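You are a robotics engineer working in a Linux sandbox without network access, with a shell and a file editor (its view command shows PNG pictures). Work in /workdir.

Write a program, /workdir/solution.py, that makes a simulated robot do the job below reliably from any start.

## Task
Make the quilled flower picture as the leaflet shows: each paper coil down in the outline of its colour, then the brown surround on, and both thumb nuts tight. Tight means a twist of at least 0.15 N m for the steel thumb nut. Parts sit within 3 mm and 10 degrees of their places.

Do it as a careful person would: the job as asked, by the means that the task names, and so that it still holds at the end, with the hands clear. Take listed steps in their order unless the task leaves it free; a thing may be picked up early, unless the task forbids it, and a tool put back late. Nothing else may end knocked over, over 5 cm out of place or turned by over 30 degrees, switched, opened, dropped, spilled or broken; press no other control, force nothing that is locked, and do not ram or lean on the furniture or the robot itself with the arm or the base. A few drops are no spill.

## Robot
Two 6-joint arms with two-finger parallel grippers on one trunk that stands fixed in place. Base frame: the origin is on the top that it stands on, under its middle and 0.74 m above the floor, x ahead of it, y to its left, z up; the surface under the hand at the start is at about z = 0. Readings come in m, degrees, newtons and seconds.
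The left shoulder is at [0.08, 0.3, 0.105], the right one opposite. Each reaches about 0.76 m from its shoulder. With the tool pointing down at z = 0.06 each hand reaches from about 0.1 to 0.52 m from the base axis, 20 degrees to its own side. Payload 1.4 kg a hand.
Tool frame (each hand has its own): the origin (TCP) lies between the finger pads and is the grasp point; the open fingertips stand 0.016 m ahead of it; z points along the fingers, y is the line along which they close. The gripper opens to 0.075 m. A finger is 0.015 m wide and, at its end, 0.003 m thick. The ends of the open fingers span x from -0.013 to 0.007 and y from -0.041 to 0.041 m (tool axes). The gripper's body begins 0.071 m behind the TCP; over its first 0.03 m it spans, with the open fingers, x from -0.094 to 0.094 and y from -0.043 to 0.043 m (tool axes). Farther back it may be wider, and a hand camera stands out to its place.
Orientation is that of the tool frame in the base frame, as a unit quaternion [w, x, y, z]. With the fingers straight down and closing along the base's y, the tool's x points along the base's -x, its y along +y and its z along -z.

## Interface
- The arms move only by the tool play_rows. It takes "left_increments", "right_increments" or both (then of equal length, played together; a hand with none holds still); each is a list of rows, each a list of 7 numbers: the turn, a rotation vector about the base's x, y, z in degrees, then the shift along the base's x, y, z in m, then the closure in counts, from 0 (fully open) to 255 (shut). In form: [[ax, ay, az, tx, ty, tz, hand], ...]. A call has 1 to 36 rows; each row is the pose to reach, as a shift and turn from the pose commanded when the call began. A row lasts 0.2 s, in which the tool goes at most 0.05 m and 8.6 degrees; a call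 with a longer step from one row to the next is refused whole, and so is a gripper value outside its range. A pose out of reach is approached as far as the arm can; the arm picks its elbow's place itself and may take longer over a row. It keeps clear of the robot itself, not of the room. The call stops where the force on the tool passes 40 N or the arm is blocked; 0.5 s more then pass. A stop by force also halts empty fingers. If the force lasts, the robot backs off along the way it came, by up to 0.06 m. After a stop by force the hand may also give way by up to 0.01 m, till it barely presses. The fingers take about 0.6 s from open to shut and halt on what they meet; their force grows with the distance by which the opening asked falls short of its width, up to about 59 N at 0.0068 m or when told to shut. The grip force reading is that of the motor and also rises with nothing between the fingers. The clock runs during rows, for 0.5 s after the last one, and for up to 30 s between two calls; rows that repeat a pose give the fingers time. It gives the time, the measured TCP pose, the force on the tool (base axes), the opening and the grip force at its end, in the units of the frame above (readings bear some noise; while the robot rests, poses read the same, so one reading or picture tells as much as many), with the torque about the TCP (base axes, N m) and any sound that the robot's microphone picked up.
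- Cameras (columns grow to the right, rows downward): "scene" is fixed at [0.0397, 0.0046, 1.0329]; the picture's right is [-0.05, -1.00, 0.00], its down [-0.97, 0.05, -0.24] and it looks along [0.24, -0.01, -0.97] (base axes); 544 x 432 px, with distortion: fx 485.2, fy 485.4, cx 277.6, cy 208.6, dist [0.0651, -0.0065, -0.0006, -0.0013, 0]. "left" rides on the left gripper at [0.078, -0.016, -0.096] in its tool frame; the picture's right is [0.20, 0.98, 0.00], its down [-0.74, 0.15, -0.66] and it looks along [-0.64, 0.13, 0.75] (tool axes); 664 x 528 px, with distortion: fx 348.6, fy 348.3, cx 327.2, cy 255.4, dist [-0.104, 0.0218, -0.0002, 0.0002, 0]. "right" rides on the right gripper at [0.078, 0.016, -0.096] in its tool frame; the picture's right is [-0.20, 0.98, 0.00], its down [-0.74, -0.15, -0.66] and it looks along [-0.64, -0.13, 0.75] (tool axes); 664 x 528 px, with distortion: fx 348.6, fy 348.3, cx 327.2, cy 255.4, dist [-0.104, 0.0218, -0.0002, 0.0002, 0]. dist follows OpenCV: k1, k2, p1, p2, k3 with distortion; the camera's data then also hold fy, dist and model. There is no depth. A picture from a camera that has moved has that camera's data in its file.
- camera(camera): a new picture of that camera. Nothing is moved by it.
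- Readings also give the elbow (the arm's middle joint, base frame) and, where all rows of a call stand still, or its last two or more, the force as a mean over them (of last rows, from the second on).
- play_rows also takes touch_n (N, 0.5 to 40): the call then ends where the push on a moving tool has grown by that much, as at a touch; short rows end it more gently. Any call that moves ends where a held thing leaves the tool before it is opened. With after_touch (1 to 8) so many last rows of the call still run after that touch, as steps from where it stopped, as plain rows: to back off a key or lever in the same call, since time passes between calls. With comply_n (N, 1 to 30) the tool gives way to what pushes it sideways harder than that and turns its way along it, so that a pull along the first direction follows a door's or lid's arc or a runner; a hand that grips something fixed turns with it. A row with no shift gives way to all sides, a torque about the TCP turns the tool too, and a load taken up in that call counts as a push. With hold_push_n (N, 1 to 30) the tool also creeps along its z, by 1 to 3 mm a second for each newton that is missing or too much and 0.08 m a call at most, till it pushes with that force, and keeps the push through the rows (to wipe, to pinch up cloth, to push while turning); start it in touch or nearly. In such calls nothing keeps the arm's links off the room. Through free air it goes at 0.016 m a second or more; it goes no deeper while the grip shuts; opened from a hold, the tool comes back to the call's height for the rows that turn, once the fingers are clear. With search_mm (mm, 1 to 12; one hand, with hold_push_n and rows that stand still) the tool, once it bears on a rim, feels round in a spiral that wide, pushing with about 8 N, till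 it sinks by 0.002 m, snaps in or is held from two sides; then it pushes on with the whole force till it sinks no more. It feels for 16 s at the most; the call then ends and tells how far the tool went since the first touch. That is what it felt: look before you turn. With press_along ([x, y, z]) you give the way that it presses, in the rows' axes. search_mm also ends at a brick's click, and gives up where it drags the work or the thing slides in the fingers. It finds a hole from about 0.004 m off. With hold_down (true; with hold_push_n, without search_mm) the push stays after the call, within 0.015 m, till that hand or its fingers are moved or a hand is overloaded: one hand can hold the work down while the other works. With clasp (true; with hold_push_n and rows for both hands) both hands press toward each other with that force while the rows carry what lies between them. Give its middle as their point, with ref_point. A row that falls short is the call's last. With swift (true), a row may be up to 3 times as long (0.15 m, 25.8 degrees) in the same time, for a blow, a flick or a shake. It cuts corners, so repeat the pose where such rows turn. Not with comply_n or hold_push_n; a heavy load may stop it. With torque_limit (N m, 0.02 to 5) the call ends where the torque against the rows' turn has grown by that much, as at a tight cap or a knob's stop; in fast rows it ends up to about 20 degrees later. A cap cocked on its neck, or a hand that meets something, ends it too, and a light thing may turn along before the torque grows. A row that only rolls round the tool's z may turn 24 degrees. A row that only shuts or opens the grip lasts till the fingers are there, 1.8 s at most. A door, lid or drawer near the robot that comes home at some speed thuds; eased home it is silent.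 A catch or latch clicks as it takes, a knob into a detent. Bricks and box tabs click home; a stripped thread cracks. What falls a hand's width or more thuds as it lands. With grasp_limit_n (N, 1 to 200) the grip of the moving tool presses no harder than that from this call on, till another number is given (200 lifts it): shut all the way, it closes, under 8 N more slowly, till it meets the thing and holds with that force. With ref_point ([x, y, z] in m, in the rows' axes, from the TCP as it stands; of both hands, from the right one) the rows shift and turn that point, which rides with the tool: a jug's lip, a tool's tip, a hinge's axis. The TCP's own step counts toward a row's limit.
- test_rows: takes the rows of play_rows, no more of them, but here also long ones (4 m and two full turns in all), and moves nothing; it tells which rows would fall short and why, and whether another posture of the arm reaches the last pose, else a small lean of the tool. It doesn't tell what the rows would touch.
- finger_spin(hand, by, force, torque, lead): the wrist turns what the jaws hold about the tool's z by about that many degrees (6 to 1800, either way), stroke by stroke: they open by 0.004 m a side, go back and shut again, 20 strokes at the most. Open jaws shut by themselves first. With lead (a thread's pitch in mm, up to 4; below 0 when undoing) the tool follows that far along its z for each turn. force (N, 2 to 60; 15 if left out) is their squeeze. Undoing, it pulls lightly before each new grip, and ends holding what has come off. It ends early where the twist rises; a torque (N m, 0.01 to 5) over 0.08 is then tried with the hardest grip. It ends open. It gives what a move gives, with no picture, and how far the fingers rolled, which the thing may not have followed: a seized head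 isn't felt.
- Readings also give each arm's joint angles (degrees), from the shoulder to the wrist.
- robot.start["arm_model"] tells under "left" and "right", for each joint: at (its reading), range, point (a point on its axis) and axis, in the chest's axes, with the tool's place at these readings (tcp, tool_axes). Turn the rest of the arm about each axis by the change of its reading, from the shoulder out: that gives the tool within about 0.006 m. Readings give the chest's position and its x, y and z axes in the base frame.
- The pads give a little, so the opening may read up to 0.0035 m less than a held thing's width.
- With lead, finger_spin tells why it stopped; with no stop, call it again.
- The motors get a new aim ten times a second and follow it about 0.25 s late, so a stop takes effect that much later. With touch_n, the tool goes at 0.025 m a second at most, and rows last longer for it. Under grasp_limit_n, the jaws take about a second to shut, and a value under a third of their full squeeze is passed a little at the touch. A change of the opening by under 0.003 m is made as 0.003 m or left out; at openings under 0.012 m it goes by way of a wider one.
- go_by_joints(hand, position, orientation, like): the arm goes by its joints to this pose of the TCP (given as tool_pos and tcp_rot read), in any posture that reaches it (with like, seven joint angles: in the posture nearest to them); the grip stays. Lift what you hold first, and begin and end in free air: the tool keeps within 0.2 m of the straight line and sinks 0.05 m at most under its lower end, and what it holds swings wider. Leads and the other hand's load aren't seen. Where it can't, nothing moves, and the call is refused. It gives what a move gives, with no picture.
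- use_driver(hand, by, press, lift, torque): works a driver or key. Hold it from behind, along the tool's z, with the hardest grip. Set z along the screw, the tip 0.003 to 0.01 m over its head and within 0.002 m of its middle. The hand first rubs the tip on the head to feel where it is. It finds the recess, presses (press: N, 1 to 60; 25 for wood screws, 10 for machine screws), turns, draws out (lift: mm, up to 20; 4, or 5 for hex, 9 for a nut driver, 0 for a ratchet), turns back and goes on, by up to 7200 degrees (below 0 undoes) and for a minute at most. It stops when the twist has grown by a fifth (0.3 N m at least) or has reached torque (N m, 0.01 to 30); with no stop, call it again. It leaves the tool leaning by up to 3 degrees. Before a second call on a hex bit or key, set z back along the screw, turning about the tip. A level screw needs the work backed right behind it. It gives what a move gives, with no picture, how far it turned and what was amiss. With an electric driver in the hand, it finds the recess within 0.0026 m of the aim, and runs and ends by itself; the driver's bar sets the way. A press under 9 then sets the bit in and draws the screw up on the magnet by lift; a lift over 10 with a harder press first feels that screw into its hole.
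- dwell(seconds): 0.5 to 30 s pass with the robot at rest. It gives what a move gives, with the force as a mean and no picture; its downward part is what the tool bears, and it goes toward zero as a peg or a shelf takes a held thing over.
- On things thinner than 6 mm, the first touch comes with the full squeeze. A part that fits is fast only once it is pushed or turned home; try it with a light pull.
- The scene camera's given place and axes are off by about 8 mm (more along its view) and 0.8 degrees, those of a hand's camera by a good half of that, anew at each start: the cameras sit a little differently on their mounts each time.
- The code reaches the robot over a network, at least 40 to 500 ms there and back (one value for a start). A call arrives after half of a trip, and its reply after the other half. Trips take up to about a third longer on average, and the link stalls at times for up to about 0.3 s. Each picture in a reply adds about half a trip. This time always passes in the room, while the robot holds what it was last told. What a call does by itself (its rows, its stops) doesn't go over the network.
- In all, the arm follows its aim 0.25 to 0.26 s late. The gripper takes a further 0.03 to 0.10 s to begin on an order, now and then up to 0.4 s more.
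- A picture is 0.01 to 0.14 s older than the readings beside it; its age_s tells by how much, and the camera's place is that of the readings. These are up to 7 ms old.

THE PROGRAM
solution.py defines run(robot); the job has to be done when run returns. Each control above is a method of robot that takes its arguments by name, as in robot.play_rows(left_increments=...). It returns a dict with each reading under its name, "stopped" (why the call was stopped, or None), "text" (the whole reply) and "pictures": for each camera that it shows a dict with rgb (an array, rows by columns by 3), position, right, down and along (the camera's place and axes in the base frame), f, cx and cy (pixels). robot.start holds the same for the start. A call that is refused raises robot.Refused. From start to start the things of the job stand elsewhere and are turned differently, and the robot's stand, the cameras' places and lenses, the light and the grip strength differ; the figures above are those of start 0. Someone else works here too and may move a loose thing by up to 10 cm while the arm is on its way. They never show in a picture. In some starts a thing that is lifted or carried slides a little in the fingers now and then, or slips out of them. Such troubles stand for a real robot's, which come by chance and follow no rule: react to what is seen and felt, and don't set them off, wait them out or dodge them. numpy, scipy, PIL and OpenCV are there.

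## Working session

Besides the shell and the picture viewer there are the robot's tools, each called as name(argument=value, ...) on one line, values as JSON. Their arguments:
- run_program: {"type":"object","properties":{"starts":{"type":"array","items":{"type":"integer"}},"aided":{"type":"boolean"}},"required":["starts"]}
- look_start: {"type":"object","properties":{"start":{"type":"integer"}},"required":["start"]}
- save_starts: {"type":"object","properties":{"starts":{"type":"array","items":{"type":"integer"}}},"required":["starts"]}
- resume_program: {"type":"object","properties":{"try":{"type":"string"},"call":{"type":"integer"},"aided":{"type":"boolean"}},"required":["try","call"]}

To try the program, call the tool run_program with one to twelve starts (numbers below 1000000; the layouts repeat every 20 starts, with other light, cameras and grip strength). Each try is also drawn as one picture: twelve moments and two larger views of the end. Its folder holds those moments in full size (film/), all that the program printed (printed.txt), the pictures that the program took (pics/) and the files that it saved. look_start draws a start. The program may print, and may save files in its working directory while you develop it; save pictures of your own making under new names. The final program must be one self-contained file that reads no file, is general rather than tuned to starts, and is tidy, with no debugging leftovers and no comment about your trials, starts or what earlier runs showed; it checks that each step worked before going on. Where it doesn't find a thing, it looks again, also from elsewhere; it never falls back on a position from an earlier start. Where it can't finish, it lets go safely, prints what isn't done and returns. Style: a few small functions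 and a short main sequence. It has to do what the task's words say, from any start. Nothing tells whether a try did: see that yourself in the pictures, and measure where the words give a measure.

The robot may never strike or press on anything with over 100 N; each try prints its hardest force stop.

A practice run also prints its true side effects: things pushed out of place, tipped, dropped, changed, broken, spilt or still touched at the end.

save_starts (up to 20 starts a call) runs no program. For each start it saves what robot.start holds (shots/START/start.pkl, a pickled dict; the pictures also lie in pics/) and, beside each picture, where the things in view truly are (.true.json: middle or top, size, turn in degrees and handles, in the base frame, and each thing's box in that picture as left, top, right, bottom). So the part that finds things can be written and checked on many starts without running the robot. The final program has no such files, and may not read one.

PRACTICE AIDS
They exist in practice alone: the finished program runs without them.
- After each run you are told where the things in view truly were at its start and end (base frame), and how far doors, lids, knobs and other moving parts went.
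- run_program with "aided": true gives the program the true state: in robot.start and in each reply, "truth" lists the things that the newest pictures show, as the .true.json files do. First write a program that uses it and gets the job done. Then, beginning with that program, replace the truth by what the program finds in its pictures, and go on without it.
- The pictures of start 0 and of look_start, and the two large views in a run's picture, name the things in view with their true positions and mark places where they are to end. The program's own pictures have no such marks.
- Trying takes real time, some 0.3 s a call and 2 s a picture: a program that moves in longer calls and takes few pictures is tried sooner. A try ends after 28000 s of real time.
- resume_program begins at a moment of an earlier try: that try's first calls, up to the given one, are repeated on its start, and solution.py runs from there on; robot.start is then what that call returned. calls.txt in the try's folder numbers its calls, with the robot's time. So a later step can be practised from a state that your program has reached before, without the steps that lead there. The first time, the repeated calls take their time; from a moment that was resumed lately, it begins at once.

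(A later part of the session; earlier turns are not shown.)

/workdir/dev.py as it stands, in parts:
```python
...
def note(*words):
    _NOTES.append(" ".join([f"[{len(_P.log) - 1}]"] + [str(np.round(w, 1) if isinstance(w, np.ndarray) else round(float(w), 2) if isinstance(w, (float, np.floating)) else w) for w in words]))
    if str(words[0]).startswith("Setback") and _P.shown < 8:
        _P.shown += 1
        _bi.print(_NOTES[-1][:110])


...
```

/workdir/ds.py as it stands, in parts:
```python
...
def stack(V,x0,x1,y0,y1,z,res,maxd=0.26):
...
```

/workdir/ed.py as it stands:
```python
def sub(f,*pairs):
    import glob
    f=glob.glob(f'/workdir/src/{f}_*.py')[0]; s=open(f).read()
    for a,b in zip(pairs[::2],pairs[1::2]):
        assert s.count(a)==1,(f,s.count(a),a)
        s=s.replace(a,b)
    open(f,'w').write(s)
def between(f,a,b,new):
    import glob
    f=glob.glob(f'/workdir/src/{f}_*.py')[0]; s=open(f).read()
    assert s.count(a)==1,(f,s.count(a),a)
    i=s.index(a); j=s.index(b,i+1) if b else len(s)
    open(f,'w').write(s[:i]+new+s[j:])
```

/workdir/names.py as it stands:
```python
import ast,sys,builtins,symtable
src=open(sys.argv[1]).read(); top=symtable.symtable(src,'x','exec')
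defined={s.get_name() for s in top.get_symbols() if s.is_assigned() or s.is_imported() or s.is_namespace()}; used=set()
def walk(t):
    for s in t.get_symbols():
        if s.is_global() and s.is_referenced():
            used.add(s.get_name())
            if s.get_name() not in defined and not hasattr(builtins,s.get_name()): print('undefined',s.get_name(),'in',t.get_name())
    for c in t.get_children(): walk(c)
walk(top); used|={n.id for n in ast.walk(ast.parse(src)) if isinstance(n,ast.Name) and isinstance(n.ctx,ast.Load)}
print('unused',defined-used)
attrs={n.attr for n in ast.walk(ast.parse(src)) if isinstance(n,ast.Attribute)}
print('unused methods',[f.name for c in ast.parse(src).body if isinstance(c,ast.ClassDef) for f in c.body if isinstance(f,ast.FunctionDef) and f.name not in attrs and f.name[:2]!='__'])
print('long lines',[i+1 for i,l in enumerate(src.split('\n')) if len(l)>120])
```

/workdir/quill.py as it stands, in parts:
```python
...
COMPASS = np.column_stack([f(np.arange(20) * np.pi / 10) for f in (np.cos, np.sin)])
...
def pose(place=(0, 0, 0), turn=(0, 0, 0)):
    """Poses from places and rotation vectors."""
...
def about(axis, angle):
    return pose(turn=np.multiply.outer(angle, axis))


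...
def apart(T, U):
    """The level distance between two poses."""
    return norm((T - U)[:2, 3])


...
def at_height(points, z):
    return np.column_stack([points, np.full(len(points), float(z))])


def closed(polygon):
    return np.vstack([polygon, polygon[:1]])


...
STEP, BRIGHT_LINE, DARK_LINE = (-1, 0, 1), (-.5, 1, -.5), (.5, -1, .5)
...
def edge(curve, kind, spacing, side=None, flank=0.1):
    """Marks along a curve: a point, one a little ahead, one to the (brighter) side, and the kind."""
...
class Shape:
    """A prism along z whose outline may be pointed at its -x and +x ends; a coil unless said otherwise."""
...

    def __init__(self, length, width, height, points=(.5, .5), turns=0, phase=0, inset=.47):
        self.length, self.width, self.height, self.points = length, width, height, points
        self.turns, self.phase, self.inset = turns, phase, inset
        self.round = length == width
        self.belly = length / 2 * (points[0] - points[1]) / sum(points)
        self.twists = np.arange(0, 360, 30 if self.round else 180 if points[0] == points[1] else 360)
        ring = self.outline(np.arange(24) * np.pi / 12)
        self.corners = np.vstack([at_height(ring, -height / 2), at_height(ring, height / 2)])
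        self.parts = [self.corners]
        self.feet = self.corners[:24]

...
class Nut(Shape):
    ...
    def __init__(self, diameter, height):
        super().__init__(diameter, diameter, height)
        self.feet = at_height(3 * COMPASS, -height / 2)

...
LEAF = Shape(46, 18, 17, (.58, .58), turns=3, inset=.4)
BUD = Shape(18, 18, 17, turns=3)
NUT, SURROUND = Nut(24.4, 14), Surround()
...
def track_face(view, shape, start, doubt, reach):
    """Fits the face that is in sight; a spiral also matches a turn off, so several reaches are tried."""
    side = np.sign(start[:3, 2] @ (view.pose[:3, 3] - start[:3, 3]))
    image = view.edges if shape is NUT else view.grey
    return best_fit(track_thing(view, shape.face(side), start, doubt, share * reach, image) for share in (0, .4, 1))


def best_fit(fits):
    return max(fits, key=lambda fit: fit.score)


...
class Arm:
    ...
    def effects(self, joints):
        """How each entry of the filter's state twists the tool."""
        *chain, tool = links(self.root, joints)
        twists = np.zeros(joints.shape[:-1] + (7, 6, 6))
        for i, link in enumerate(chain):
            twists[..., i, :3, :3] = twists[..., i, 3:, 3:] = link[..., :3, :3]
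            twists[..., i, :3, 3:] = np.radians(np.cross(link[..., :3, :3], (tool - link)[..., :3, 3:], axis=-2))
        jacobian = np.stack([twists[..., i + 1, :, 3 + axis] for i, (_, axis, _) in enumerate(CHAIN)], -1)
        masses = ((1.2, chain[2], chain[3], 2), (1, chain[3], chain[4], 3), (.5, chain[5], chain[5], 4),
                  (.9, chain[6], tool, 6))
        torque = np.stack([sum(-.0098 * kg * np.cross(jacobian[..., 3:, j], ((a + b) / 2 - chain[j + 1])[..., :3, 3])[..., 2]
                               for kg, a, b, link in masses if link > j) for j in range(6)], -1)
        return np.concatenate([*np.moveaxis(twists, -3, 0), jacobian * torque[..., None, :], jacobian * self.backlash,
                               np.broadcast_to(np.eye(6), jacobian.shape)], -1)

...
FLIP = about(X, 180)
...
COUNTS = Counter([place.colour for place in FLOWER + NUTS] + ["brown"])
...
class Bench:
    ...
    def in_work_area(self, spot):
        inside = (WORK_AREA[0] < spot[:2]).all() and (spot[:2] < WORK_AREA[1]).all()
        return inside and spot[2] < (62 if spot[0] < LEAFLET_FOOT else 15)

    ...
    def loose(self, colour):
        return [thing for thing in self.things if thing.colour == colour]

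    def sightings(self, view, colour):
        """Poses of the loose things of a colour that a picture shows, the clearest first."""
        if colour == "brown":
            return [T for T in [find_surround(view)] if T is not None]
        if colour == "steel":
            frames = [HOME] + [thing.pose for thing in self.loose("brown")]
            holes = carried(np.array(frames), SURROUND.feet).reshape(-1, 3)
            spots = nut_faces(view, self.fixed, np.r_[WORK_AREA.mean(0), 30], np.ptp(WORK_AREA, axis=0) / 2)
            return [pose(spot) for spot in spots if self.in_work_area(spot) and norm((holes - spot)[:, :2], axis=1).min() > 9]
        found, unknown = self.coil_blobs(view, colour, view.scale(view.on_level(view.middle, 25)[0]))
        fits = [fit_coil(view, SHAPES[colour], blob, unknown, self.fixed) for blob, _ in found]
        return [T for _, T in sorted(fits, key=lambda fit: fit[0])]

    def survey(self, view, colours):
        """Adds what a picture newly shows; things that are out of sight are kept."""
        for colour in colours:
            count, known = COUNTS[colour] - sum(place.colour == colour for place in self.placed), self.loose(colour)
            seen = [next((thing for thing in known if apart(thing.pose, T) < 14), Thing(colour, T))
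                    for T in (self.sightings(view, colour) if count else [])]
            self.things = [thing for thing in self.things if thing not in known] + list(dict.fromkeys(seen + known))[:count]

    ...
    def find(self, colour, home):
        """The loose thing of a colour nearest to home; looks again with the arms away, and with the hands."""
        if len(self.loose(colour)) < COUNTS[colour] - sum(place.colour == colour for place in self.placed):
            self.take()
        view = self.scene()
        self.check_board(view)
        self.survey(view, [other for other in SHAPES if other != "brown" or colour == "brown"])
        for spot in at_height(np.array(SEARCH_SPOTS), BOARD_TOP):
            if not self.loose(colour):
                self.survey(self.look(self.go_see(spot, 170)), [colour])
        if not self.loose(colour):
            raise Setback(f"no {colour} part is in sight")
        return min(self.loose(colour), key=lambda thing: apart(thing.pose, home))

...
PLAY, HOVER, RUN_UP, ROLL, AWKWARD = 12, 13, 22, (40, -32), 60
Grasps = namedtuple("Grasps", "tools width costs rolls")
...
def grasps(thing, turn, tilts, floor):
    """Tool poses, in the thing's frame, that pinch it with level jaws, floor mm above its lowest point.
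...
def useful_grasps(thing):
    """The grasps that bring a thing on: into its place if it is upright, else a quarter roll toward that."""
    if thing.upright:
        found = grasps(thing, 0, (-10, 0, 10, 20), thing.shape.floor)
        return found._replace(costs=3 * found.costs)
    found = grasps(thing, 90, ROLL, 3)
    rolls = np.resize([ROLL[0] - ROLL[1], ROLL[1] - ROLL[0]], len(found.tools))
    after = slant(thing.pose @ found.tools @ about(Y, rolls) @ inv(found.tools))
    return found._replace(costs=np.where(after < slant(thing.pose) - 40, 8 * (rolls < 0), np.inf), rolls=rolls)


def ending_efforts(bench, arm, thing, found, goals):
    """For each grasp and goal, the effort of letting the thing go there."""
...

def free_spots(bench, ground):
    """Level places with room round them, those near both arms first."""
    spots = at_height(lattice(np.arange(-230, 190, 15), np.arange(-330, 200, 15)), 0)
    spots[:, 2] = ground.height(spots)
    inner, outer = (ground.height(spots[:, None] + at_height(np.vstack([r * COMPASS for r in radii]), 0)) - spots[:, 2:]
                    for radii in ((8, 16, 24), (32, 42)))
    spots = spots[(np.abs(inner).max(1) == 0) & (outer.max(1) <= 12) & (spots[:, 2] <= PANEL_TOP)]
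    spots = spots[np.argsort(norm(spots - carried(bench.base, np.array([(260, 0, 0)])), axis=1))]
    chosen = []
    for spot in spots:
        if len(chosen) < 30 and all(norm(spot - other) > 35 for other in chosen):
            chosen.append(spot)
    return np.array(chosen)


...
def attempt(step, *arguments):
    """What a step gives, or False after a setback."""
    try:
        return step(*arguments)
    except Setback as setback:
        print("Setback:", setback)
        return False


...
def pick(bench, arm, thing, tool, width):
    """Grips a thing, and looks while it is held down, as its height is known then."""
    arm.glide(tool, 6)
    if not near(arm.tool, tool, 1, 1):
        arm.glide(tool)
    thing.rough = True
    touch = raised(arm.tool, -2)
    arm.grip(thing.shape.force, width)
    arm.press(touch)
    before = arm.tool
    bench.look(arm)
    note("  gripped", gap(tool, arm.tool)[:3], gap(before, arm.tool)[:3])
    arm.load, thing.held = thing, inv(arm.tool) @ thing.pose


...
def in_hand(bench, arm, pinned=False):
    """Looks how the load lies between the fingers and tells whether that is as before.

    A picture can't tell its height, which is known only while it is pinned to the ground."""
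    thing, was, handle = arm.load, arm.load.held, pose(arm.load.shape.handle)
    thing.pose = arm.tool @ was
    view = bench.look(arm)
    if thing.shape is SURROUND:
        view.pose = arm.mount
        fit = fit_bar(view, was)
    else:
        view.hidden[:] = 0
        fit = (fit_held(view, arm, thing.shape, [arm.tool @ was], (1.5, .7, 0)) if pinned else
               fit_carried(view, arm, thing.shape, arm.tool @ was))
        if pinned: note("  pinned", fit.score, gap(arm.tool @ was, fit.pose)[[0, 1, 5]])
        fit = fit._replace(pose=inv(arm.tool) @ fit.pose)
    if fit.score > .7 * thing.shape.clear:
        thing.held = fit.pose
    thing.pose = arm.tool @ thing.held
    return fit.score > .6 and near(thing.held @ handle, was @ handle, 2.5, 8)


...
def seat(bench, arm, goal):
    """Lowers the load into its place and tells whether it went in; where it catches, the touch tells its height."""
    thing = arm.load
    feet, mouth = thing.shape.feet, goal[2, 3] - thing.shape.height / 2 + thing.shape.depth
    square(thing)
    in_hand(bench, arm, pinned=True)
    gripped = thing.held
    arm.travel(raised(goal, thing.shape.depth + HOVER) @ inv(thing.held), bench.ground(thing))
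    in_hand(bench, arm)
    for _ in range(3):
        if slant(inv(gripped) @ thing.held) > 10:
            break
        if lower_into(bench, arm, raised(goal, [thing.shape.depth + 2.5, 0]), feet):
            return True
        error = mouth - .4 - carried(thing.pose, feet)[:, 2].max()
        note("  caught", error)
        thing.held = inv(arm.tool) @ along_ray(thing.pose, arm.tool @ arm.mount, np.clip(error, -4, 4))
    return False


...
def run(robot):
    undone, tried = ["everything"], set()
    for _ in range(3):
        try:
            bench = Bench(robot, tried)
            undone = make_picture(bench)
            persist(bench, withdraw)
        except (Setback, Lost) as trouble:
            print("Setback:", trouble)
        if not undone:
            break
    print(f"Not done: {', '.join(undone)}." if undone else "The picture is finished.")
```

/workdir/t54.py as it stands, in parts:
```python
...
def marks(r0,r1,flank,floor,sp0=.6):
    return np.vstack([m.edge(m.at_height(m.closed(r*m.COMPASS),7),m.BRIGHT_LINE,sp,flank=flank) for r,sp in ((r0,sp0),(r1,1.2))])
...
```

```bash
cd /workdir && cat src/b_vision.py; sed -n 90,200p src/d_things.py
```

```text
# ---------------------------------------------------------------- pictures

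HUES = dict(red=(340, 369, .6), pink=(8, 45, .16), purple=(41, 100, .35), blue=(110, 162, .3), teal=(162, 205, .35),
            green=(205, 260, .35), yellow=(260, 303, .68), orange=(300, 340, .66))
BOARD_CHROMA, SURROUND_REDNESS = np.array([.2, -.16]), .27


def sample(image, pixels):
    if not pixels.size:
        return np.zeros(pixels.shape[:-1] + image.shape[2:])
    flat = np.ascontiguousarray(pixels, np.float32).reshape(-1, pixels.shape[-2], 2)
    found = cv2.remap(image, flat, None, cv2.INTER_LINEAR, borderMode=cv2.BORDER_REPLICATE)
    return found.reshape(pixels.shape[:-1] + image.shape[2:])


def disc(diameter):
    return cv2.getStructuringElement(cv2.MORPH_ELLIPSE, (int(diameter) | 1,) * 2)


class View:
    """A picture, its camera's pose, and a mask of what the hand hides in it."""

    def __init__(self, picture, tint=(0, 0)):
        self.rgb = np.asarray(picture["rgb"], np.float32)
        self.log = np.log(self.rgb + 20)
        self.grey = np.log(self.rgb.mean(2) + 10)
        self.pose = frame(1000 * np.array(picture["position"]), picture["right"], picture["down"], picture["along"])
        self.focal = np.array([picture["f"], picture.get("fy", picture["f"])])
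        self.middle = np.array([picture["cx"], picture["cy"]])
        self.distortion = np.array(picture.get("dist", np.zeros(5)), float)
        self.hidden = np.zeros(self.grey.shape, np.uint8)
        soft = np.log(cv2.GaussianBlur(self.rgb, (0, 0), .7) + 8)
        self.tint = np.asarray(tint, np.float32)
        self.chroma = soft[..., ::2] - soft[..., 1:2] - self.tint

    @cached_property
    def redness(self):
        excess = self.rgb[..., 0] + 8 - np.exp(SURROUND_REDNESS + self.tint[0]) * (self.rgb[..., 1] + 8)
        return cv2.GaussianBlur(excess, (0, 0), 1) / 50

    @cached_property
    def edges(self):
        slopes = np.concatenate([cv2.Sobel(self.log, -1, 1, 0), cv2.Sobel(self.log, -1, 0, 1)], -1)
        return np.log(norm(slopes, axis=-1) + .25)

    @cached_property
    def vividness(self):
        """The strength of each pixel's colour, allowing for glare."""
        return (norm(self.chroma, axis=-1) * np.interp(self.grey, (4.5, 5.2), (1, 1.25))).astype(np.float32)

    def project(self, points, camera=None):
        local = carried(inv(self.pose if camera is None else camera), points)
        flat = np.clip(local[..., :2] / np.maximum(local[..., 2:], 1), -4, 4)
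        k1, k2, p1, p2, k3 = self.distortion
        r2 = np.minimum((flat * flat).sum(-1, keepdims=True), 2.5)
        bent = flat * (1 + r2 * (k1 + r2 * (k2 + r2 * k3)) + 2 * (flat * (p2, p1)).sum(-1, keepdims=True))
        return (bent + r2 * (p2, p1)) * self.focal + self.middle

    def rays(self, pixels):
        flat = cv2.undistortPoints(((np.asarray(pixels, float) - self.middle) / self.focal).reshape(-1, 1, 2),
                                   np.eye(3), self.distortion)
        return at_height(flat[:, 0], 1) @ self.pose[:3, :3].T

    def on_level(self, pixels, z):
        rays = self.rays(pixels)
        return self.pose[:3, 3] + rays * ((z - self.pose[2, 3]) / np.minimum(rays[:, 2], -1e-3))[:, None]

    def scale(self, point):
        """Pixels per mm at a point."""
        return self.focal[0] / max((point - self.pose[:3, 3]) @ self.pose[:3, 2], 40)

    def sees(self, points, border=5):
        pixels = self.project(points)
        inside = ((pixels > border) & (pixels < np.array(self.grey.shape[::-1]) - border)).all(-1)
        return inside & (sample(self.hidden, pixels) == 0)

    def cover(self, mask, points, margin):
        """Paints the convex hull of the points into a mask."""
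        hull = cv2.convexHull(np.round(self.project(points)).astype(np.int32))
        cv2.fillConvexPoly(mask, hull, 1)
        cv2.polylines(mask, [hull], True, 1, max(1, int(2 * margin)))

    def coloured(self, colour, enough=1.0):
        """A mask of a colour; HUES gives its range of hue and its least strength."""
        low, high, least = np.minimum(HUES[colour], (np.inf, np.inf, enough))
        hue = cv2.phase(*cv2.split(self.chroma), angleInDegrees=True)
        strong = self.vividness > least + np.interp(self.grey, (3.4, 4.5), (.3, 0))
        return (((hue - low) % 360 < high - low) & strong & (self.hidden == 0)).astype(np.uint8)


def blobs(mask, thinnest):
    """The pixels of each patch of a mask, without specks and lines."""
    mask = cv2.morphologyEx(mask, cv2.MORPH_CLOSE, disc(thinnest))
    count, labels = cv2.connectedComponents(cv2.morphologyEx(mask, cv2.MORPH_OPEN, disc(thinnest)))
    return [np.argwhere(labels == i)[:, ::-1] for i in range(1, count)]


# ---------------------------------------------------------------- fitting models to pictures

def spread(shift, turn):
    return np.diag(np.r_[np.broadcast_to(shift, 3), np.broadcast_to(turn, 3)].astype(float))


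def settle(misses, start, doubt, guess=None, rounds=6, soft=2.0):
    """Robust Gauss-Newton on poses near their starts; doubt is a root of the prior covariance.

    Gives the poses, their steps from the start in units of doubt, those steps' covariance and the cost."""
    step = np.zeros(start.shape[:-2] + (6,)) if guess is None else guess
    probes = np.vstack([np.zeros(6), .01 * np.eye(6)])
    for _ in range(rounds):
        miss = misses(nudge(start[..., None, :, :], (step[..., None, :] + probes) @ np.swapaxes(doubt, -1, -2)))
        slope = (miss[..., 1:, :] - miss[..., :1, :]) / .01
        weighted = slope / (1 + (miss[..., :1, :] / soft) ** 2)
        covariance = inv(weighted @ np.swapaxes(slope, -1, -2) + np.eye(6))
        step = step - (covariance @ (weighted @ miss[..., 0, :, None] + step[..., None]))[..., 0]
    best = nudge(start, (doubt @ step[..., None])[..., 0])
    cost = soft ** 2 * np.log1p((misses(best) / soft) ** 2).sum(-1) + (step ** 2).sum(-1)
    return best, step, covariance, cost


def profiles(image, pixels, kinds, reach):
    """How well each mark matches the picture at a row of offsets across it."""
    normal = unit(pixels[1] - pixels[0])[:, ::-1] * (-1, 1)
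    flank = ((pixels[2] - pixels[0]) * normal).sum(1)
    normal *= np.where(flank < 0, -1, 1)[:, None]
    offsets = np.arange(-2 * round(reach), 2 * round(reach) + 1) / 2
    across = offsets + np.multiply.outer([-1, 0, 1], np.abs(flank) + 1)[..., None]
    values = sample(image, pixels[0][:, None] + across[..., None] * normal[:, None])
    match = (values * kinds.T[..., None]).sum(0)
    return normal, offsets, match, match - np.abs(kinds[:, 1:2] * (values[0] - values[2])) / 2


def best_shift(normal, offsets, strength):
    """The picture shift under which most marks find their like."""
    ticks = np.arange(-offsets[-1], offsets[-1] + .1, max(1, offsets[-1] / 14))
    shifts = lattice(ticks, ticks)
    shifts = shifts[norm(shifts, axis=1) <= offsets[-1]]
    table = cv2.GaussianBlur(np.clip(strength, 0, .4), (0, 1), 1 + offsets[-1] / 6)
    columns = np.round(2 * (shifts @ normal.T + offsets[-1])).astype(int)
    return shifts[table[np.arange(len(normal)), columns].sum(1).argmax()]


Fit = namedtuple("Fit", "pose covariance found score")


def track(image, project, marks, start, doubt, reach, window=3):
    """Fits a pose so that project(pose, points) lays the marks onto the picture's edges and lines."""
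    best, step, rows = start, None, np.arange(len(marks))
    for stage, span in enumerate((reach + window, window, 3, 2)):
        pixels = np.stack([project(best, marks[:, i]) for i in range(3)])
        normal, offsets, match, strength = profiles(image, pixels, marks[:, 3], span)
        expected = normal @ best_shift(normal, offsets, strength) if stage == 0 else np.zeros(len(marks))
        near = np.abs(offsets - expected[:, None]) <= min(window, span)
        peak = np.clip(np.where(near, match, -9).argmax(1), 1, len(offsets) - 2)
        before, top, after = (match[rows, peak + i] for i in (-1, 0, 1))
        offset = offsets[peak] + np.clip((after - before) / (4 * (2 * top - before - after) + 1e-6), -.5, .5)
        found = (strength[rows, peak] > .07) & (top >= np.maximum(before, after))
        weight = found / (.3 * np.sqrt(max(1, found.sum() / 80)) * (2.5, 1.5, 1, 1)[stage])
        aim = pixels[0] + offset[:, None] * normal
        best, step, covariance, _ = settle(lambda T: ((project(T, marks[:, 0]) - aim) * normal).sum(-1) * weight,
                                           start, doubt, step, 3, weight.max() * (2.5, 1, .6, .5)[stage] + 1e-6)
    pixels = np.stack([project(best, marks[:, i]) for i in range(3)])
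    found &= np.abs(((pixels[0] - aim) * normal).sum(-1)) < .8
    match = profiles(image, pixels, marks[:, 3], 0)[2]
    return Fit(best, doubt @ covariance @ doubt.T, found, np.tanh(match / .25).mean())


def track_thing(view, marks, start, doubt, reach, image=None, window=2):
    """Fits the pose of a thing by those of its marks that are in sight."""
    seen = view.sees(carried(start, marks[:, 0]))
    if seen.sum() < 25:
        return Fit(start, doubt @ doubt.T, np.zeros(1, bool), 0.0)
    return track(view.grey if image is None else image, lambda T, points: view.project(carried(T, points)),
                 marks[seen], start, doubt, reach * view.scale(start[:3, 3]), window)


def track_face(view, shape, start, doubt, reach):
    """Fits the face that is in sight; a spiral also matches a turn off, so several reaches are tried."""
    side = np.sign(start[:3, 2] @ (view.pose[:3, 3] - start[:3, 3]))
    image = view.edges if shape is NUT else view.grey
    return best_fit(track_thing(view, shape.face(side), start, doubt, share * reach, image) for share in (0, .4, 1))


def best_fit(fits):
    return max(fits, key=lambda fit: fit.score)


def find_flower(view):
    """The camera's pose in the world from the flower's coloured patches, or None."""
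    patches = []
    for colour in HUES:
        for blob in blobs(view.coloured(colour, .45), 4 * view.scale(np.zeros(3)) + 1):
            spot = view.on_level(blob.mean(0), RIM_TOP)[0]
            if 60 < len(blob) / view.scale(spot) ** 2 < 1100:
                patches += [(spot[:2] - place.pose[:2, 3], place.pose[:3, 3] - 5 * Z, blob.mean(0))
                            for place in FLOWER if place.colour == colour]
    if not patches:
        return None
    origins, places, pixels = map(np.array, zip(*patches))
    agree = max(norm(origins[:, None] - origins, axis=2) < 20, key=sum)
    if agree.sum() < 6:
        return None
    start = pose(-np.r_[np.median(origins[agree], 0), 0]) @ view.pose
    noise = view.scale(np.r_[origins[agree][0], PANEL_TOP])

    def misses(T):
        return (view.project(places[agree], T) - pixels[agree]).reshape(T.shape[:-2] + (-1,)) / noise

    return settle(misses, start, spread(25, 4))[0]


    greys, tinges = (np.array([np.roll(image, step, (0, 1)) for step in ring]) for image in (grey, tinge))
    score = (np.minimum(np.sort(greys, 0)[1] - cv2.blur(grey, (2, 2)), .7) - 2 * greys.std(0)
             - 2 * np.maximum(tinges.mean(0) - .15, 0) - 2 * np.maximum(np.median(grey) - .35 - greys.mean(0), 0))
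    score = cv2.GaussianBlur(score, (0, 0), .6) - .02 * grey + .1
    peaks = (score == cv2.dilate(score, disc(15))) & (score > .25) & view.sees(points)
    return [ground.hit(view, pixels[i, j], NUT.height) - NUT.height / 2 * Z
            for i, j in sorted(np.argwhere(peaks), key=lambda peak: -score[tuple(peak)])]


def fit_nut(view, ground, was):
    """The pose of a nut that lies flat or leans about where it was, or None."""
    spots = sorted(nut_faces(view, ground, was[:3, 3] + 7 * Z, 25), key=lambda spot: norm(spot - was[:3, 3]))
    for start in pose(spots + [was[:3, 3]]):
        fit = track_face(view, NUT, start, spread((3, 3, 0), 0), 8)
        if fit.score < .8:
            leaning = best_fit(track_face(view, NUT, start @ lean, spread(3, (10, 10, 0)), 8) for lean in LEANS)
            fit = best_fit([fit, leaning]) if slant(leaning.pose) > 8 else fit
        if fit.score > NUT.clear and ground.clearance(fit.pose, .5 * NUT.corners) > -3:
            return fit.pose
    return None


def fit_again(view, shape, T, ground):
    """Refits a face near a pose; what lies about flat on the ground is taken to lie just so."""
    flat = pose(T[:3, 3], yaw_of(T) * Z)
    height = ground.clearance(flat, .7 * shape.corners) - .15 * shape.height
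    if slant(T) < 7 and abs(height) < 3.5:
        return track_face(view, shape, raised(flat, -height), spread((2, 2, 0), (0, 0, 4)), 5)
    return track_face(view, shape, T, spread((2, 2, .7), (1, 1, 4)), 5)


def fit_place(view, shape, home):
    """The pose of a nut on its stud or a coil in its outline, or None; and whether it sits as it should."""
    if shape is NUT:
        fit = best_fit(track_face(view, NUT, raised(home, -sunk), spread((.3, .3, 2), 0), 2) for sunk in (0, 3, 6))
        return (fit.pose, True) if fit.score > NUT.clear else (None, False)
    askew = np.vstack([resting(shape, home @ LEANS, PANEL_TOP), raised(home, [shape.depth])])
    for starts in home[None], askew, home[None] @ FLIP:
        starts = (starts[:, None] @ about(Z, shape.twists[::2 if shape.round else 1])).reshape(-1, 4, 4)
        fit = best_fit(track_face(view, shape, start, spread(3, (6, 6, 15)), 5) for start in starts)
        if fit.score > shape.clear:
            face = carried(fit.pose, np.sign(fit.pose[2, 2]) * shape.height / 2 * Z[None])
            aside = apart(pose(view.on_level(view.project(face), home[2, 3] + shape.height / 2)[0]), home)
            down = aside < 2.2 and fit.pose[2, 3] < home[2, 3] + 4.5
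            rest = resting(shape, fit.pose, RIM_TOP if off_level(fit.pose) < 6.5 and not down else PANEL_TOP)
            return along_ray(fit.pose, view.pose, (rest - fit.pose)[2, 3]), down and slant(fit.pose) < 6.5
    return None, False


def track_surround(view, start, doubt, reach, from_y=-np.inf):
    """Fits the surround's silhouette, which is redder than all that lies round it."""
    eye, marks = (inv(start) @ view.pose)[:2, 3], []
    for polygon in PANEL, WINDOW[::-1]:
        for a, b in zip(polygon, np.roll(polygon, -1, 0)):
            wall_shows = np.linalg.det([b - a, eye - a]) < 0
            marks += [edge(at_height([a, b], -6 if wall_shows else 6), STEP, 3, flank=.5)] * int(min(a[1], b[1]) > from_y)
    return track_thing(view, np.vstack(marks), start, doubt, reach, view.redness, 3)


def fit_surround(view, ground, was):
    """The surround's pose, or None; where it lies about flat on what is under it, it is taken to lie just so."""
    doubt, shifts = spread(4, 1.5), pose(lattice((-7, 0, 7), (-7, 0, 7), [0]))
    fit = best_fit(track_surround(view, start, doubt, 5) for start in shifts @ was)
    turns = pose(turn=lattice(*[np.arange(-7.5, 8, 2.5)] * 2, [0])) @ about(Z, yaw_of(was))
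    starts = (pose(lattice(was[0, 3:], was[1, 3:], np.arange(22, 60, 6)))[:, None] @ turns).reshape(-1, 4, 4)
    starts = starts[np.abs(ground.clearance(starts, SURROUND.corners) - 10) < 15]
    fit = best_fit([fit] + [track_surround(view, start, doubt, 12) for start in starts])
    fit = track_surround(view, fit.pose, doubt, 2)
    flat = pose(fit.pose[:3, 3], yaw_of(fit.pose) * Z)
    height = ground.clearance(flat, SURROUND.corners)
    if abs(height) < 3.5 and slant(fit.pose) < 2.5:
        fit = track_surround(view, raised(flat, -height), spread((1, 1, 0), (0, 0, .5)), 2)
    note("surround", fit.found.mean(), fit.score, gap(np.eye(4), fit.pose))
    return fit.pose if fit.found.mean() > .4 else None


def fit_bar(view, was):
    """Fits the surround from close by: its place by the first hole, its turn about that hole by its silhouette.

    Only a clear tilt counts."""
    hole = track_thing(view, dark_disc(STUDS[0], 3.8, 6), was, spread((1.5, .7, 0), 0), 12)
    start, pivot = hole.pose if hole.score > .7 else was, pose(SURROUND.handle + 6 * Z)
    turns = start[:3, :3]
    swivel = np.pad(np.vstack([np.radians(np.cross(turns @ pivot[:3, 3], turns, axis=0)), turns]), ((0, 0), (3, 0)))
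    tilts = start @ pivot @ pose(turn=lattice(*[np.arange(-12, 13, 3)] * 2, [0])) @ inv(pivot)
    tilted = best_fit(track_surround(view, T, 2 * swivel, 2) for T in tilts)
    tilted = track_surround(view, tilted.pose, 2 * swivel, 1)
    if tilted.score > .45 and slant(inv(start) @ tilted.pose) > 1.8:
        start = tilted.pose
    fit = track_surround(view, start, swivel * (np.arange(6) == 5) / 2, 3, from_y=0)
    note("  bar", hole.score, fit.found.mean(), tilted.score, gap(was @ pivot, fit.pose @ pivot)[:2], gap(was, fit.pose)[3:].round(2).tolist())
    return fit._replace(score=max(hole.score, tilted.score))


def find_surround(view):
    """The surround's pose from a picture of the whole bench, or None."""
    cells = at_height(lattice(np.arange(-320, 320, 4), np.arange(-560, 560, 4)), 30).reshape(160, -1, 3)
    redness = sample(view.chroma, view.project(cells))[..., 0] - SURROUND_REDNESS
    redness = (np.where(redness < .25, redness.clip(-.06, .06), -.06) * view.sees(cells)).astype(np.float32)
    yaws, matches = np.arange(-90, 90, 3), []
    for turn in about(Z, yaws):
        local = np.abs(at_height(lattice(*[np.arange(-172, 173, 4)] * 2), 0) @ turn[:3, :2]).reshape(87, 87, 2)
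        wood, band = ((local < PANEL[2] + wide).all(2) & (local > WINDOW[2] - wide).any(2) for wide in (0, 12))
        matches.append(cv2.filter2D(redness, -1, wood / wood.sum() - (band & ~wood) / (band & ~wood).sum()))
    k, i, j = np.unravel_index(np.argmax(matches), np.shape(matches))
    fit = track_surround(view, pose(cells[i, j], yaws[k] * Z), spread((4, 4, 1), (.3, .3, 2)), 5)
    return fit.pose if matches[k][i, j] > .03 and fit.found.mean() > .3 else None
```

```bash
cd /workdir && cp -r src src_v8 && python - <<'EOF'
from ed import *
sub('a','''    def __init__(self, length, width, height, points=(.5, .5), turns=0, phase=0, inset=.47):
        self.length, self.width, self.height, self.points = length, width, height, points
        self.turns, self.phase, self.inset = turns, phase, inset
''','''    def __init__(self, length, width, height, points=(.5, .5), turns=0, phase=0, inset=.47, tilts=(-10, 0, 10, 20)):
        """turns, phase and inset describe its spiral; tilts are the hand's leans for setting it into its place."""
        self.length, self.width, self.height, self.points = length, width, height, points
        self.turns, self.phase, self.inset, self.tilts = turns, phase, inset, tilts
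''',
'BUD = Shape(18, 18, 17, turns=3)','BUD = Shape(18, 18, 17, turns=3, tilts=(0,))')
sub('f','grasps(thing, 0, (-10, 0, 10, 20), thing.shape.floor)','grasps(thing, 0, thing.shape.tilts, thing.shape.floor)',
'''def free_spots(bench, ground):''','''def easiest(bench, arm, goal):
    """The goal, turned a little if the load is round and the arm then gets there more easily."""
    thing = arm.load
    turns = thing.shape.round * np.arange(-24, 25, 4)
    goals, found = goal @ about(Z, turns), Grasps(inv(thing.held)[None], thing.shape.width, 0, 0)
    return goals[(np.minimum(ending_efforts(bench, arm, thing, found, goals), AWKWARD) + .1 * np.abs(turns)).argmin()]


def free_spots(bench, ground):''')
sub('g','''    gripped = thing.held
''','''    gripped, goal = thing.held, easiest(bench, arm, goal)
''','''    before = arm.tool
''','''    before = arm.tool  # dev
''','''        if pinned: note("  pinned"''','''        pinned and note("  pinned"''')
EOF
cat > build.sh <<'EOF'
cat src/?_*.py > quill.py
cat quill.py dev.py > solution.py
grep -v 'note(\|# dev$' quill.py > final.py
EOF
sh build.sh; python names.py final.py; awk 'length>120{print FILENAME":"FNR": "$0}' final.py; cat dev.py | head -60
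```

```text
unused set()
unused methods []
long lines [180, 615, 834, 914, 1187, 1198, 1261]
final.py:180:         return np.vstack([edge(at_height(closed(radius * COMPASS), side * self.height / 2), BRIGHT_LINE, spacing, flank=1)
final.py:615:         torque = np.stack([sum(-.0098 * kg * np.cross(jacobian[..., 3:, j], ((a + b) / 2 - chain[j + 1])[..., :3, 3])[..., 2]
final.py:834:     return [best_fit(track_face(view, shape, start @ flip, doubt, reach) for start in starts) for flip in (np.eye(4), FLIP)]
final.py:914:             marks += [edge(at_height([a, b], -6 if wall_shows else 6), STEP, 3, flank=.5)] * int(min(a[1], b[1]) > from_y)
final.py:1187:             return [pose(spot) for spot in spots if self.in_work_area(spot) and norm((holes - spot)[:, :2], axis=1).min() > 9]
final.py:1198:             self.things = [thing for thing in self.things if thing not in known] + list(dict.fromkeys(seen + known))[:count]
final.py:1261:             self.things = [thing for thing in self.things if thing.colour != place.colour or apart(thing.pose, found) > 16]


# ======== development wrapper
import pickle as _pickle, time as _time, traceback as _tb, builtins as _bi, zlib as _zlib, base64 as _b64, io as _io
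_run = run
STATE = None


class _Proxy:
    def __init__(self, robot):
        self.shown = 0
        self._r, self.start, self.Refused = robot, robot.start, robot.Refused
        self.log = [("start", {}, self._strip(robot.start))]

    def _strip(self, r):
        r = dict(r)
        if r.get("pictures"):
            r["pictures"] = {k: {a: b for a, b in p.items() if a != "rgb"} for k, p in r["pictures"].items()}
        return r

    def __getattr__(self, name):
        def call(**kw):
            try:
                r = getattr(self._r, name)(**kw)
            except self.Refused as e:
                self.log.append((name, kw, str(e)))
                raise
            self.log.append((name, kw, self._strip(r)))
            return r
        return call


_NOTES = []


def note(*words):
    _NOTES.append(" ".join([f"[{len(_P.log) - 1}]"] + [str(np.round(w, 1) if isinstance(w, np.ndarray) else round(float(w), 2) if isinstance(w, (float, np.floating)) else w) for w in words]))
    if str(words[0]).startswith("Setback") and _P.shown < 8:
        _P.shown += 1
        _bi.print(_NOTES[-1][:110])


def print(*words):
    note(*words)
    if not str(words[0]).startswith("Setback"):
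        _bi.print(_NOTES[-1])


def _plain(o):
    if isinstance(o, Place):
        return ("#", (FLOWER + NUTS).index(o))
    if isinstance(o, dict):
        return {_plain(k): _plain(v) for k, v in o.items()}
    if isinstance(o, set):
        return {_plain(k) for k in o}
    if isinstance(o, (Bench, Arm, Thing, Ground)):
        return ("@", type(o).__name__, {k: _plain(v) for k, v in vars(o).items() if k not in ("robot", "shape", "reply")})
    return [_plain(v) for v in o] if isinstance(o, list) else o
```

```bash
cd /workdir && python - <<'EOF'
from ed import *
sub('a','''        return np.vstack([edge(at_height(closed(radius * COMPASS), side * self.height / 2), BRIGHT_LINE, spacing, flank=1)
                          for radius, spacing in ((3.2, .6), (12, 1.2))])''','''        z = side * self.height / 2
        return np.vstack([edge(at_height(closed(radius * COMPASS), z), BRIGHT_LINE, spacing, flank=1)
                          for radius, spacing in ((3.2, .6), (12, 1.2))])''')
sub('c','''        masses = ((1.2, chain[2], chain[3], 2), (1, chain[3], chain[4], 3), (.5, chain[5], chain[5], 4),
                  (.9, chain[6], tool, 6))
        torque = np.stack([sum(-.0098 * kg * np.cross(jacobian[..., 3:, j], ((a + b) / 2 - chain[j + 1])[..., :3, 3])[..., 2]
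                               for kg, a, b, link in masses if link > j) for j in range(6)], -1)
''','''        masses = ((1.2, (chain[2] + chain[3]) / 2, 2), (1, (chain[3] + chain[4]) / 2, 3), (.5, chain[5], 4),
                  (.9, (chain[6] + tool) / 2, 6))
        torque = np.stack([sum(-.0098 * kg * np.cross(jacobian[..., 3:, j], (middle - chain[j + 1])[..., :3, 3])[..., 2]
                               for kg, middle, link in masses if link > j) for j in range(6)], -1)
''')
sub('d','''    return [best_fit(track_face(view, shape, start @ flip, doubt, reach) for start in starts) for flip in (np.eye(4), FLIP)]''',
'''    return [best_fit(track_face(view, shape, start, doubt, reach) for start in way) for way in (starts, starts @ FLIP)]''',
'''            wall_shows = np.linalg.det([b - a, eye - a]) < 0
            marks += [edge(at_height([a, b], -6 if wall_shows else 6), STEP, 3, flank=.5)] * int(min(a[1], b[1]) > from_y)
''','''            if min(a[1], b[1]) > from_y:
                wall_shows = np.linalg.det([b - a, eye - a]) < 0
                marks.append(edge(at_height([a, b], -6 if wall_shows else 6), STEP, 3, flank=.5))
''')
sub('e','''            return [pose(spot) for spot in spots if self.in_work_area(spot) and norm((holes - spot)[:, :2], axis=1).min() > 9]''',
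'''            return [pose(spot) for spot in spots
                    if self.in_work_area(spot) and norm((holes - spot)[:, :2], axis=1).min() > 9]''',
'''            count, known = COUNTS[colour] - sum(place.colour == colour for place in self.placed), self.loose(colour)
''','''            count, known = self.wanted(colour), self.loose(colour)
''',
'''            self.things = [thing for thing in self.things if thing not in known] + list(dict.fromkeys(seen + known))[:count]''',
'''            others = [thing for thing in self.things if thing not in known]
            self.things = others + list(dict.fromkeys(seen + known))[:count]''',
'''        if len(self.loose(colour)) < COUNTS[colour] - sum(place.colour == colour for place in self.placed):''',
'''        if len(self.loose(colour)) < self.wanted(colour):''',
'''    def sightings(self, view, colour):''','''    def wanted(self, colour):
        """How many parts of a colour are not yet in their places."""
        return COUNTS[colour] - sum(place.colour == colour for place in self.placed)

    def sightings(self, view, colour):''',
'''            self.things = [thing for thing in self.things if thing.colour != place.colour or apart(thing.pose, found) > 16]''',
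'''            same = [thing for thing in self.loose(place.colour) if apart(thing.pose, found) <= 16]
            self.things = [thing for thing in self.things if thing not in same]''')
sub('g','''    """What a step gives, or False after a setback."""
    try:
        return step(*arguments)
    except Setback as setback:''','''    """What a step gives, or False after a setback or a fit that has no solution."""
    try:
        return step(*arguments)
    except (Setback, ValueError) as setback:''',
'''        except (Setback, Lost) as trouble:''','''        except (Setback, Lost, ValueError) as trouble:''')
EOF
sh build.sh; python names.py final.py; grep -n "Setback\|Error" runs/0{19,21,26}_*/notes.txt | sed 's/.*Setback: //' | cut -c1-50 | sort | uniq -c | sort -rn; sed -n '/^\[\(32\|33\|34\|35\|36\|43\|44\|45\|46\|47\|48\)[0-9]\]/p' runs/026_start249/notes.txt | cut -c1-150 | grep -v inspect | head -70
```

```text
unused set()
unused methods []
long lines []
     23 no teal part is in sight
      7 the right arm stopped: out of reach
      5 grasping anew
      4 the surround has slid in the fingers
      4 the part isn't properly between the fingers
      4 the left arm stopped: out of reach
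      4 the board has moved
      3 the steel part is not where it was
      3 the blue part is not where it was
      2 the yellow part is not where it was
      2 the teal part is not where it was
      2 the surround is not where it was
      2 the pink part is not where it was
      2 the orange part is not where it was
      2 the left arm stopped: stopped in row 4 (left hand)
      2 keeps catching
      1 the surround keeps catching
      1 the steel part can't be grasped
      1 the right arm stopped: stopped in row 19 (right ha
      1 the right arm stopped: stopped in row 17 (right ha
      1 the right arm stopped: stopped in row 14 (right ha
      1 the red part is not where it was
      1 the purple part is not where it was
      1 the left arm stopped: stopped in row 8 (left hand)
      1 the left arm stopped: stopped in row 6 (left hand)
      1 the left arm stopped: stopped in row 2 (left hand)
      1 the green part is not where it was
[325]   close 1.0 [-0.   0.2  0.3 -0.1 -0.3  2.2]
[325] teal right final [-104.9 -370.9   24.5] 0 tilt 10
[330]   gripped [-0.  -0.8 -1.3] [-0.1 -0.1  0.5]
[331]   pinned 0.99 [ 0.2 -0.1 13.1]
[332] Setback: the right arm stopped: stopped in row 14 (right hand): the held thing left the tool; the commanded pose is now the measured one
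[332] Setback: grasping anew
[333] Setback: the part isn't properly between the fingers
[355]   close 0.99 [-0.3  1.5  0.9  0.5 -0.3 -1.5]
[355] teal left relay [  -0.8 -231.9   25.8] 89 tilt 40
[359]   gripped [ 1.9 -0.1 -0.3] [ 1.1  0.7 -0.4]
[430] surround 0.86 0.65 [  0.1 265.9  30.    0.    0.   -0.1]
[430] left [ -0.  103.   12.7   0.    0.    0. ]
[432]   bar 1.0 0.75 0.54 [-1. -0.] [0.0, 0.0, 0.11]
[436]   gripped [-0.3 -0.1 -0.6] [ 0.1 -0.7 -0.2]
[438]   bar 0.98 0.78 0.75 [1.1 0.1] [0.0, -0.0, -0.22]
[441]   bar 0.93 0.51 0.8 [ 2.6 -0.3] [-0.0, -0.0, 0.57]
[447] Setback: the surround has slid in the fingers
[450] surround 0.9 0.67 [  1.9 265.8  30.    0.    0.    0.2]
[450] left [ -0.  103.   12.7   0.    0.    0. ]
[452]   bar 1.0 0.81 0.61 [-0.3  0.1] [0.0, 0.0, 0.15]
[456]   gripped [-0.2 -0.5 -0.2] [-0.1  0.   0.2]
[458]   bar 0.98 0.8 0.74 [0.6 0.2] [0.0, -0.0, -0.23]
[461]   bar 0.93 0.97 0.84 [ 0. -0.] [-0.0, -0.0, 0.13]
[464]   bar 0.97 0.95 0.75 [-0.  0.] [0.0, 0.0, -0.06]
[464]    off 64.5 [ 0.1  1.2 -1. ] [ 0.1  1.2 -1. ] [-2.8, 1.4, -3.8]
[466]   bar 0.96 1.0 0.76 [ 0. -0.] [-0.0, 0.0, 0.01]
[466]    off 64.5 [0.1 1.1 0.5] [0.1 1.1 0.5] [-0.4, -0.3, 0.5]
[468]   bar 0.96 0.92 0.77 [-0.  0.] [-0.0, 0.0, 0.0]
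[468]    off 64.5 [-0.5  0.4 -0.2] [-0.5  0.4 -0.2] [-0.6, -0.2, -0.1]
[470]   bar 0.93 0.92 0.88 [ 0. -0.] [-0.0, -0.0, 0.22]
[470]    off 56.49 [-0.   0.3 -0.1] [-0.   0.3 -0.1] [-0.5, -0.7, -0.7]
[472]   bar 0.93 0.77 0.81 [ 0. -0.] [0.0, 0.0, -0.11]
[472]    off 56.24 [2.4 1.2 0.2] [2.4 1.2 0.2] [-0.2, 0.4, -2.1]
[474]   bar 0.94 0.8 0.89 [0. 0.] [0.0, 0.0, -0.11]
[474]    off 56.24 [ 0.8  0.2 -0.8] [ 0.8  0.2 -0.8] [-2.1, 0.9, -1.8]
[477]   bar 0.9 0.73 0.85 [0.1 0. ] [-0.0, -0.0, 0.13]
[477]    off 49.0 [-0.4 -0.  -0.7] [-0.4 -0.  -0.7] [0.1, 0.6, -1.2]
[479]   bar 0.93 0.8 0.86 [-0. -0.] [0.0, -0.0, -0.06]
[479]    off 48.5 [ 0.2 -0.4  0.9] [-0.2 -0.4  1. ] [0.3, 0.1, 0.2]
[482]   bar 0.11 0.6 0.73 [-0. -0.] [0.0, 0.0, -0.08]
[482]    off 37.0 [-0.4  0.1 -0.8] [ 0.3  0.1 -1.5] [-3.5, 1.4, -1.7]
[487] surround 0.8 0.76 [ 0.  -0.9 34.   0.   0.  -0.1]
```

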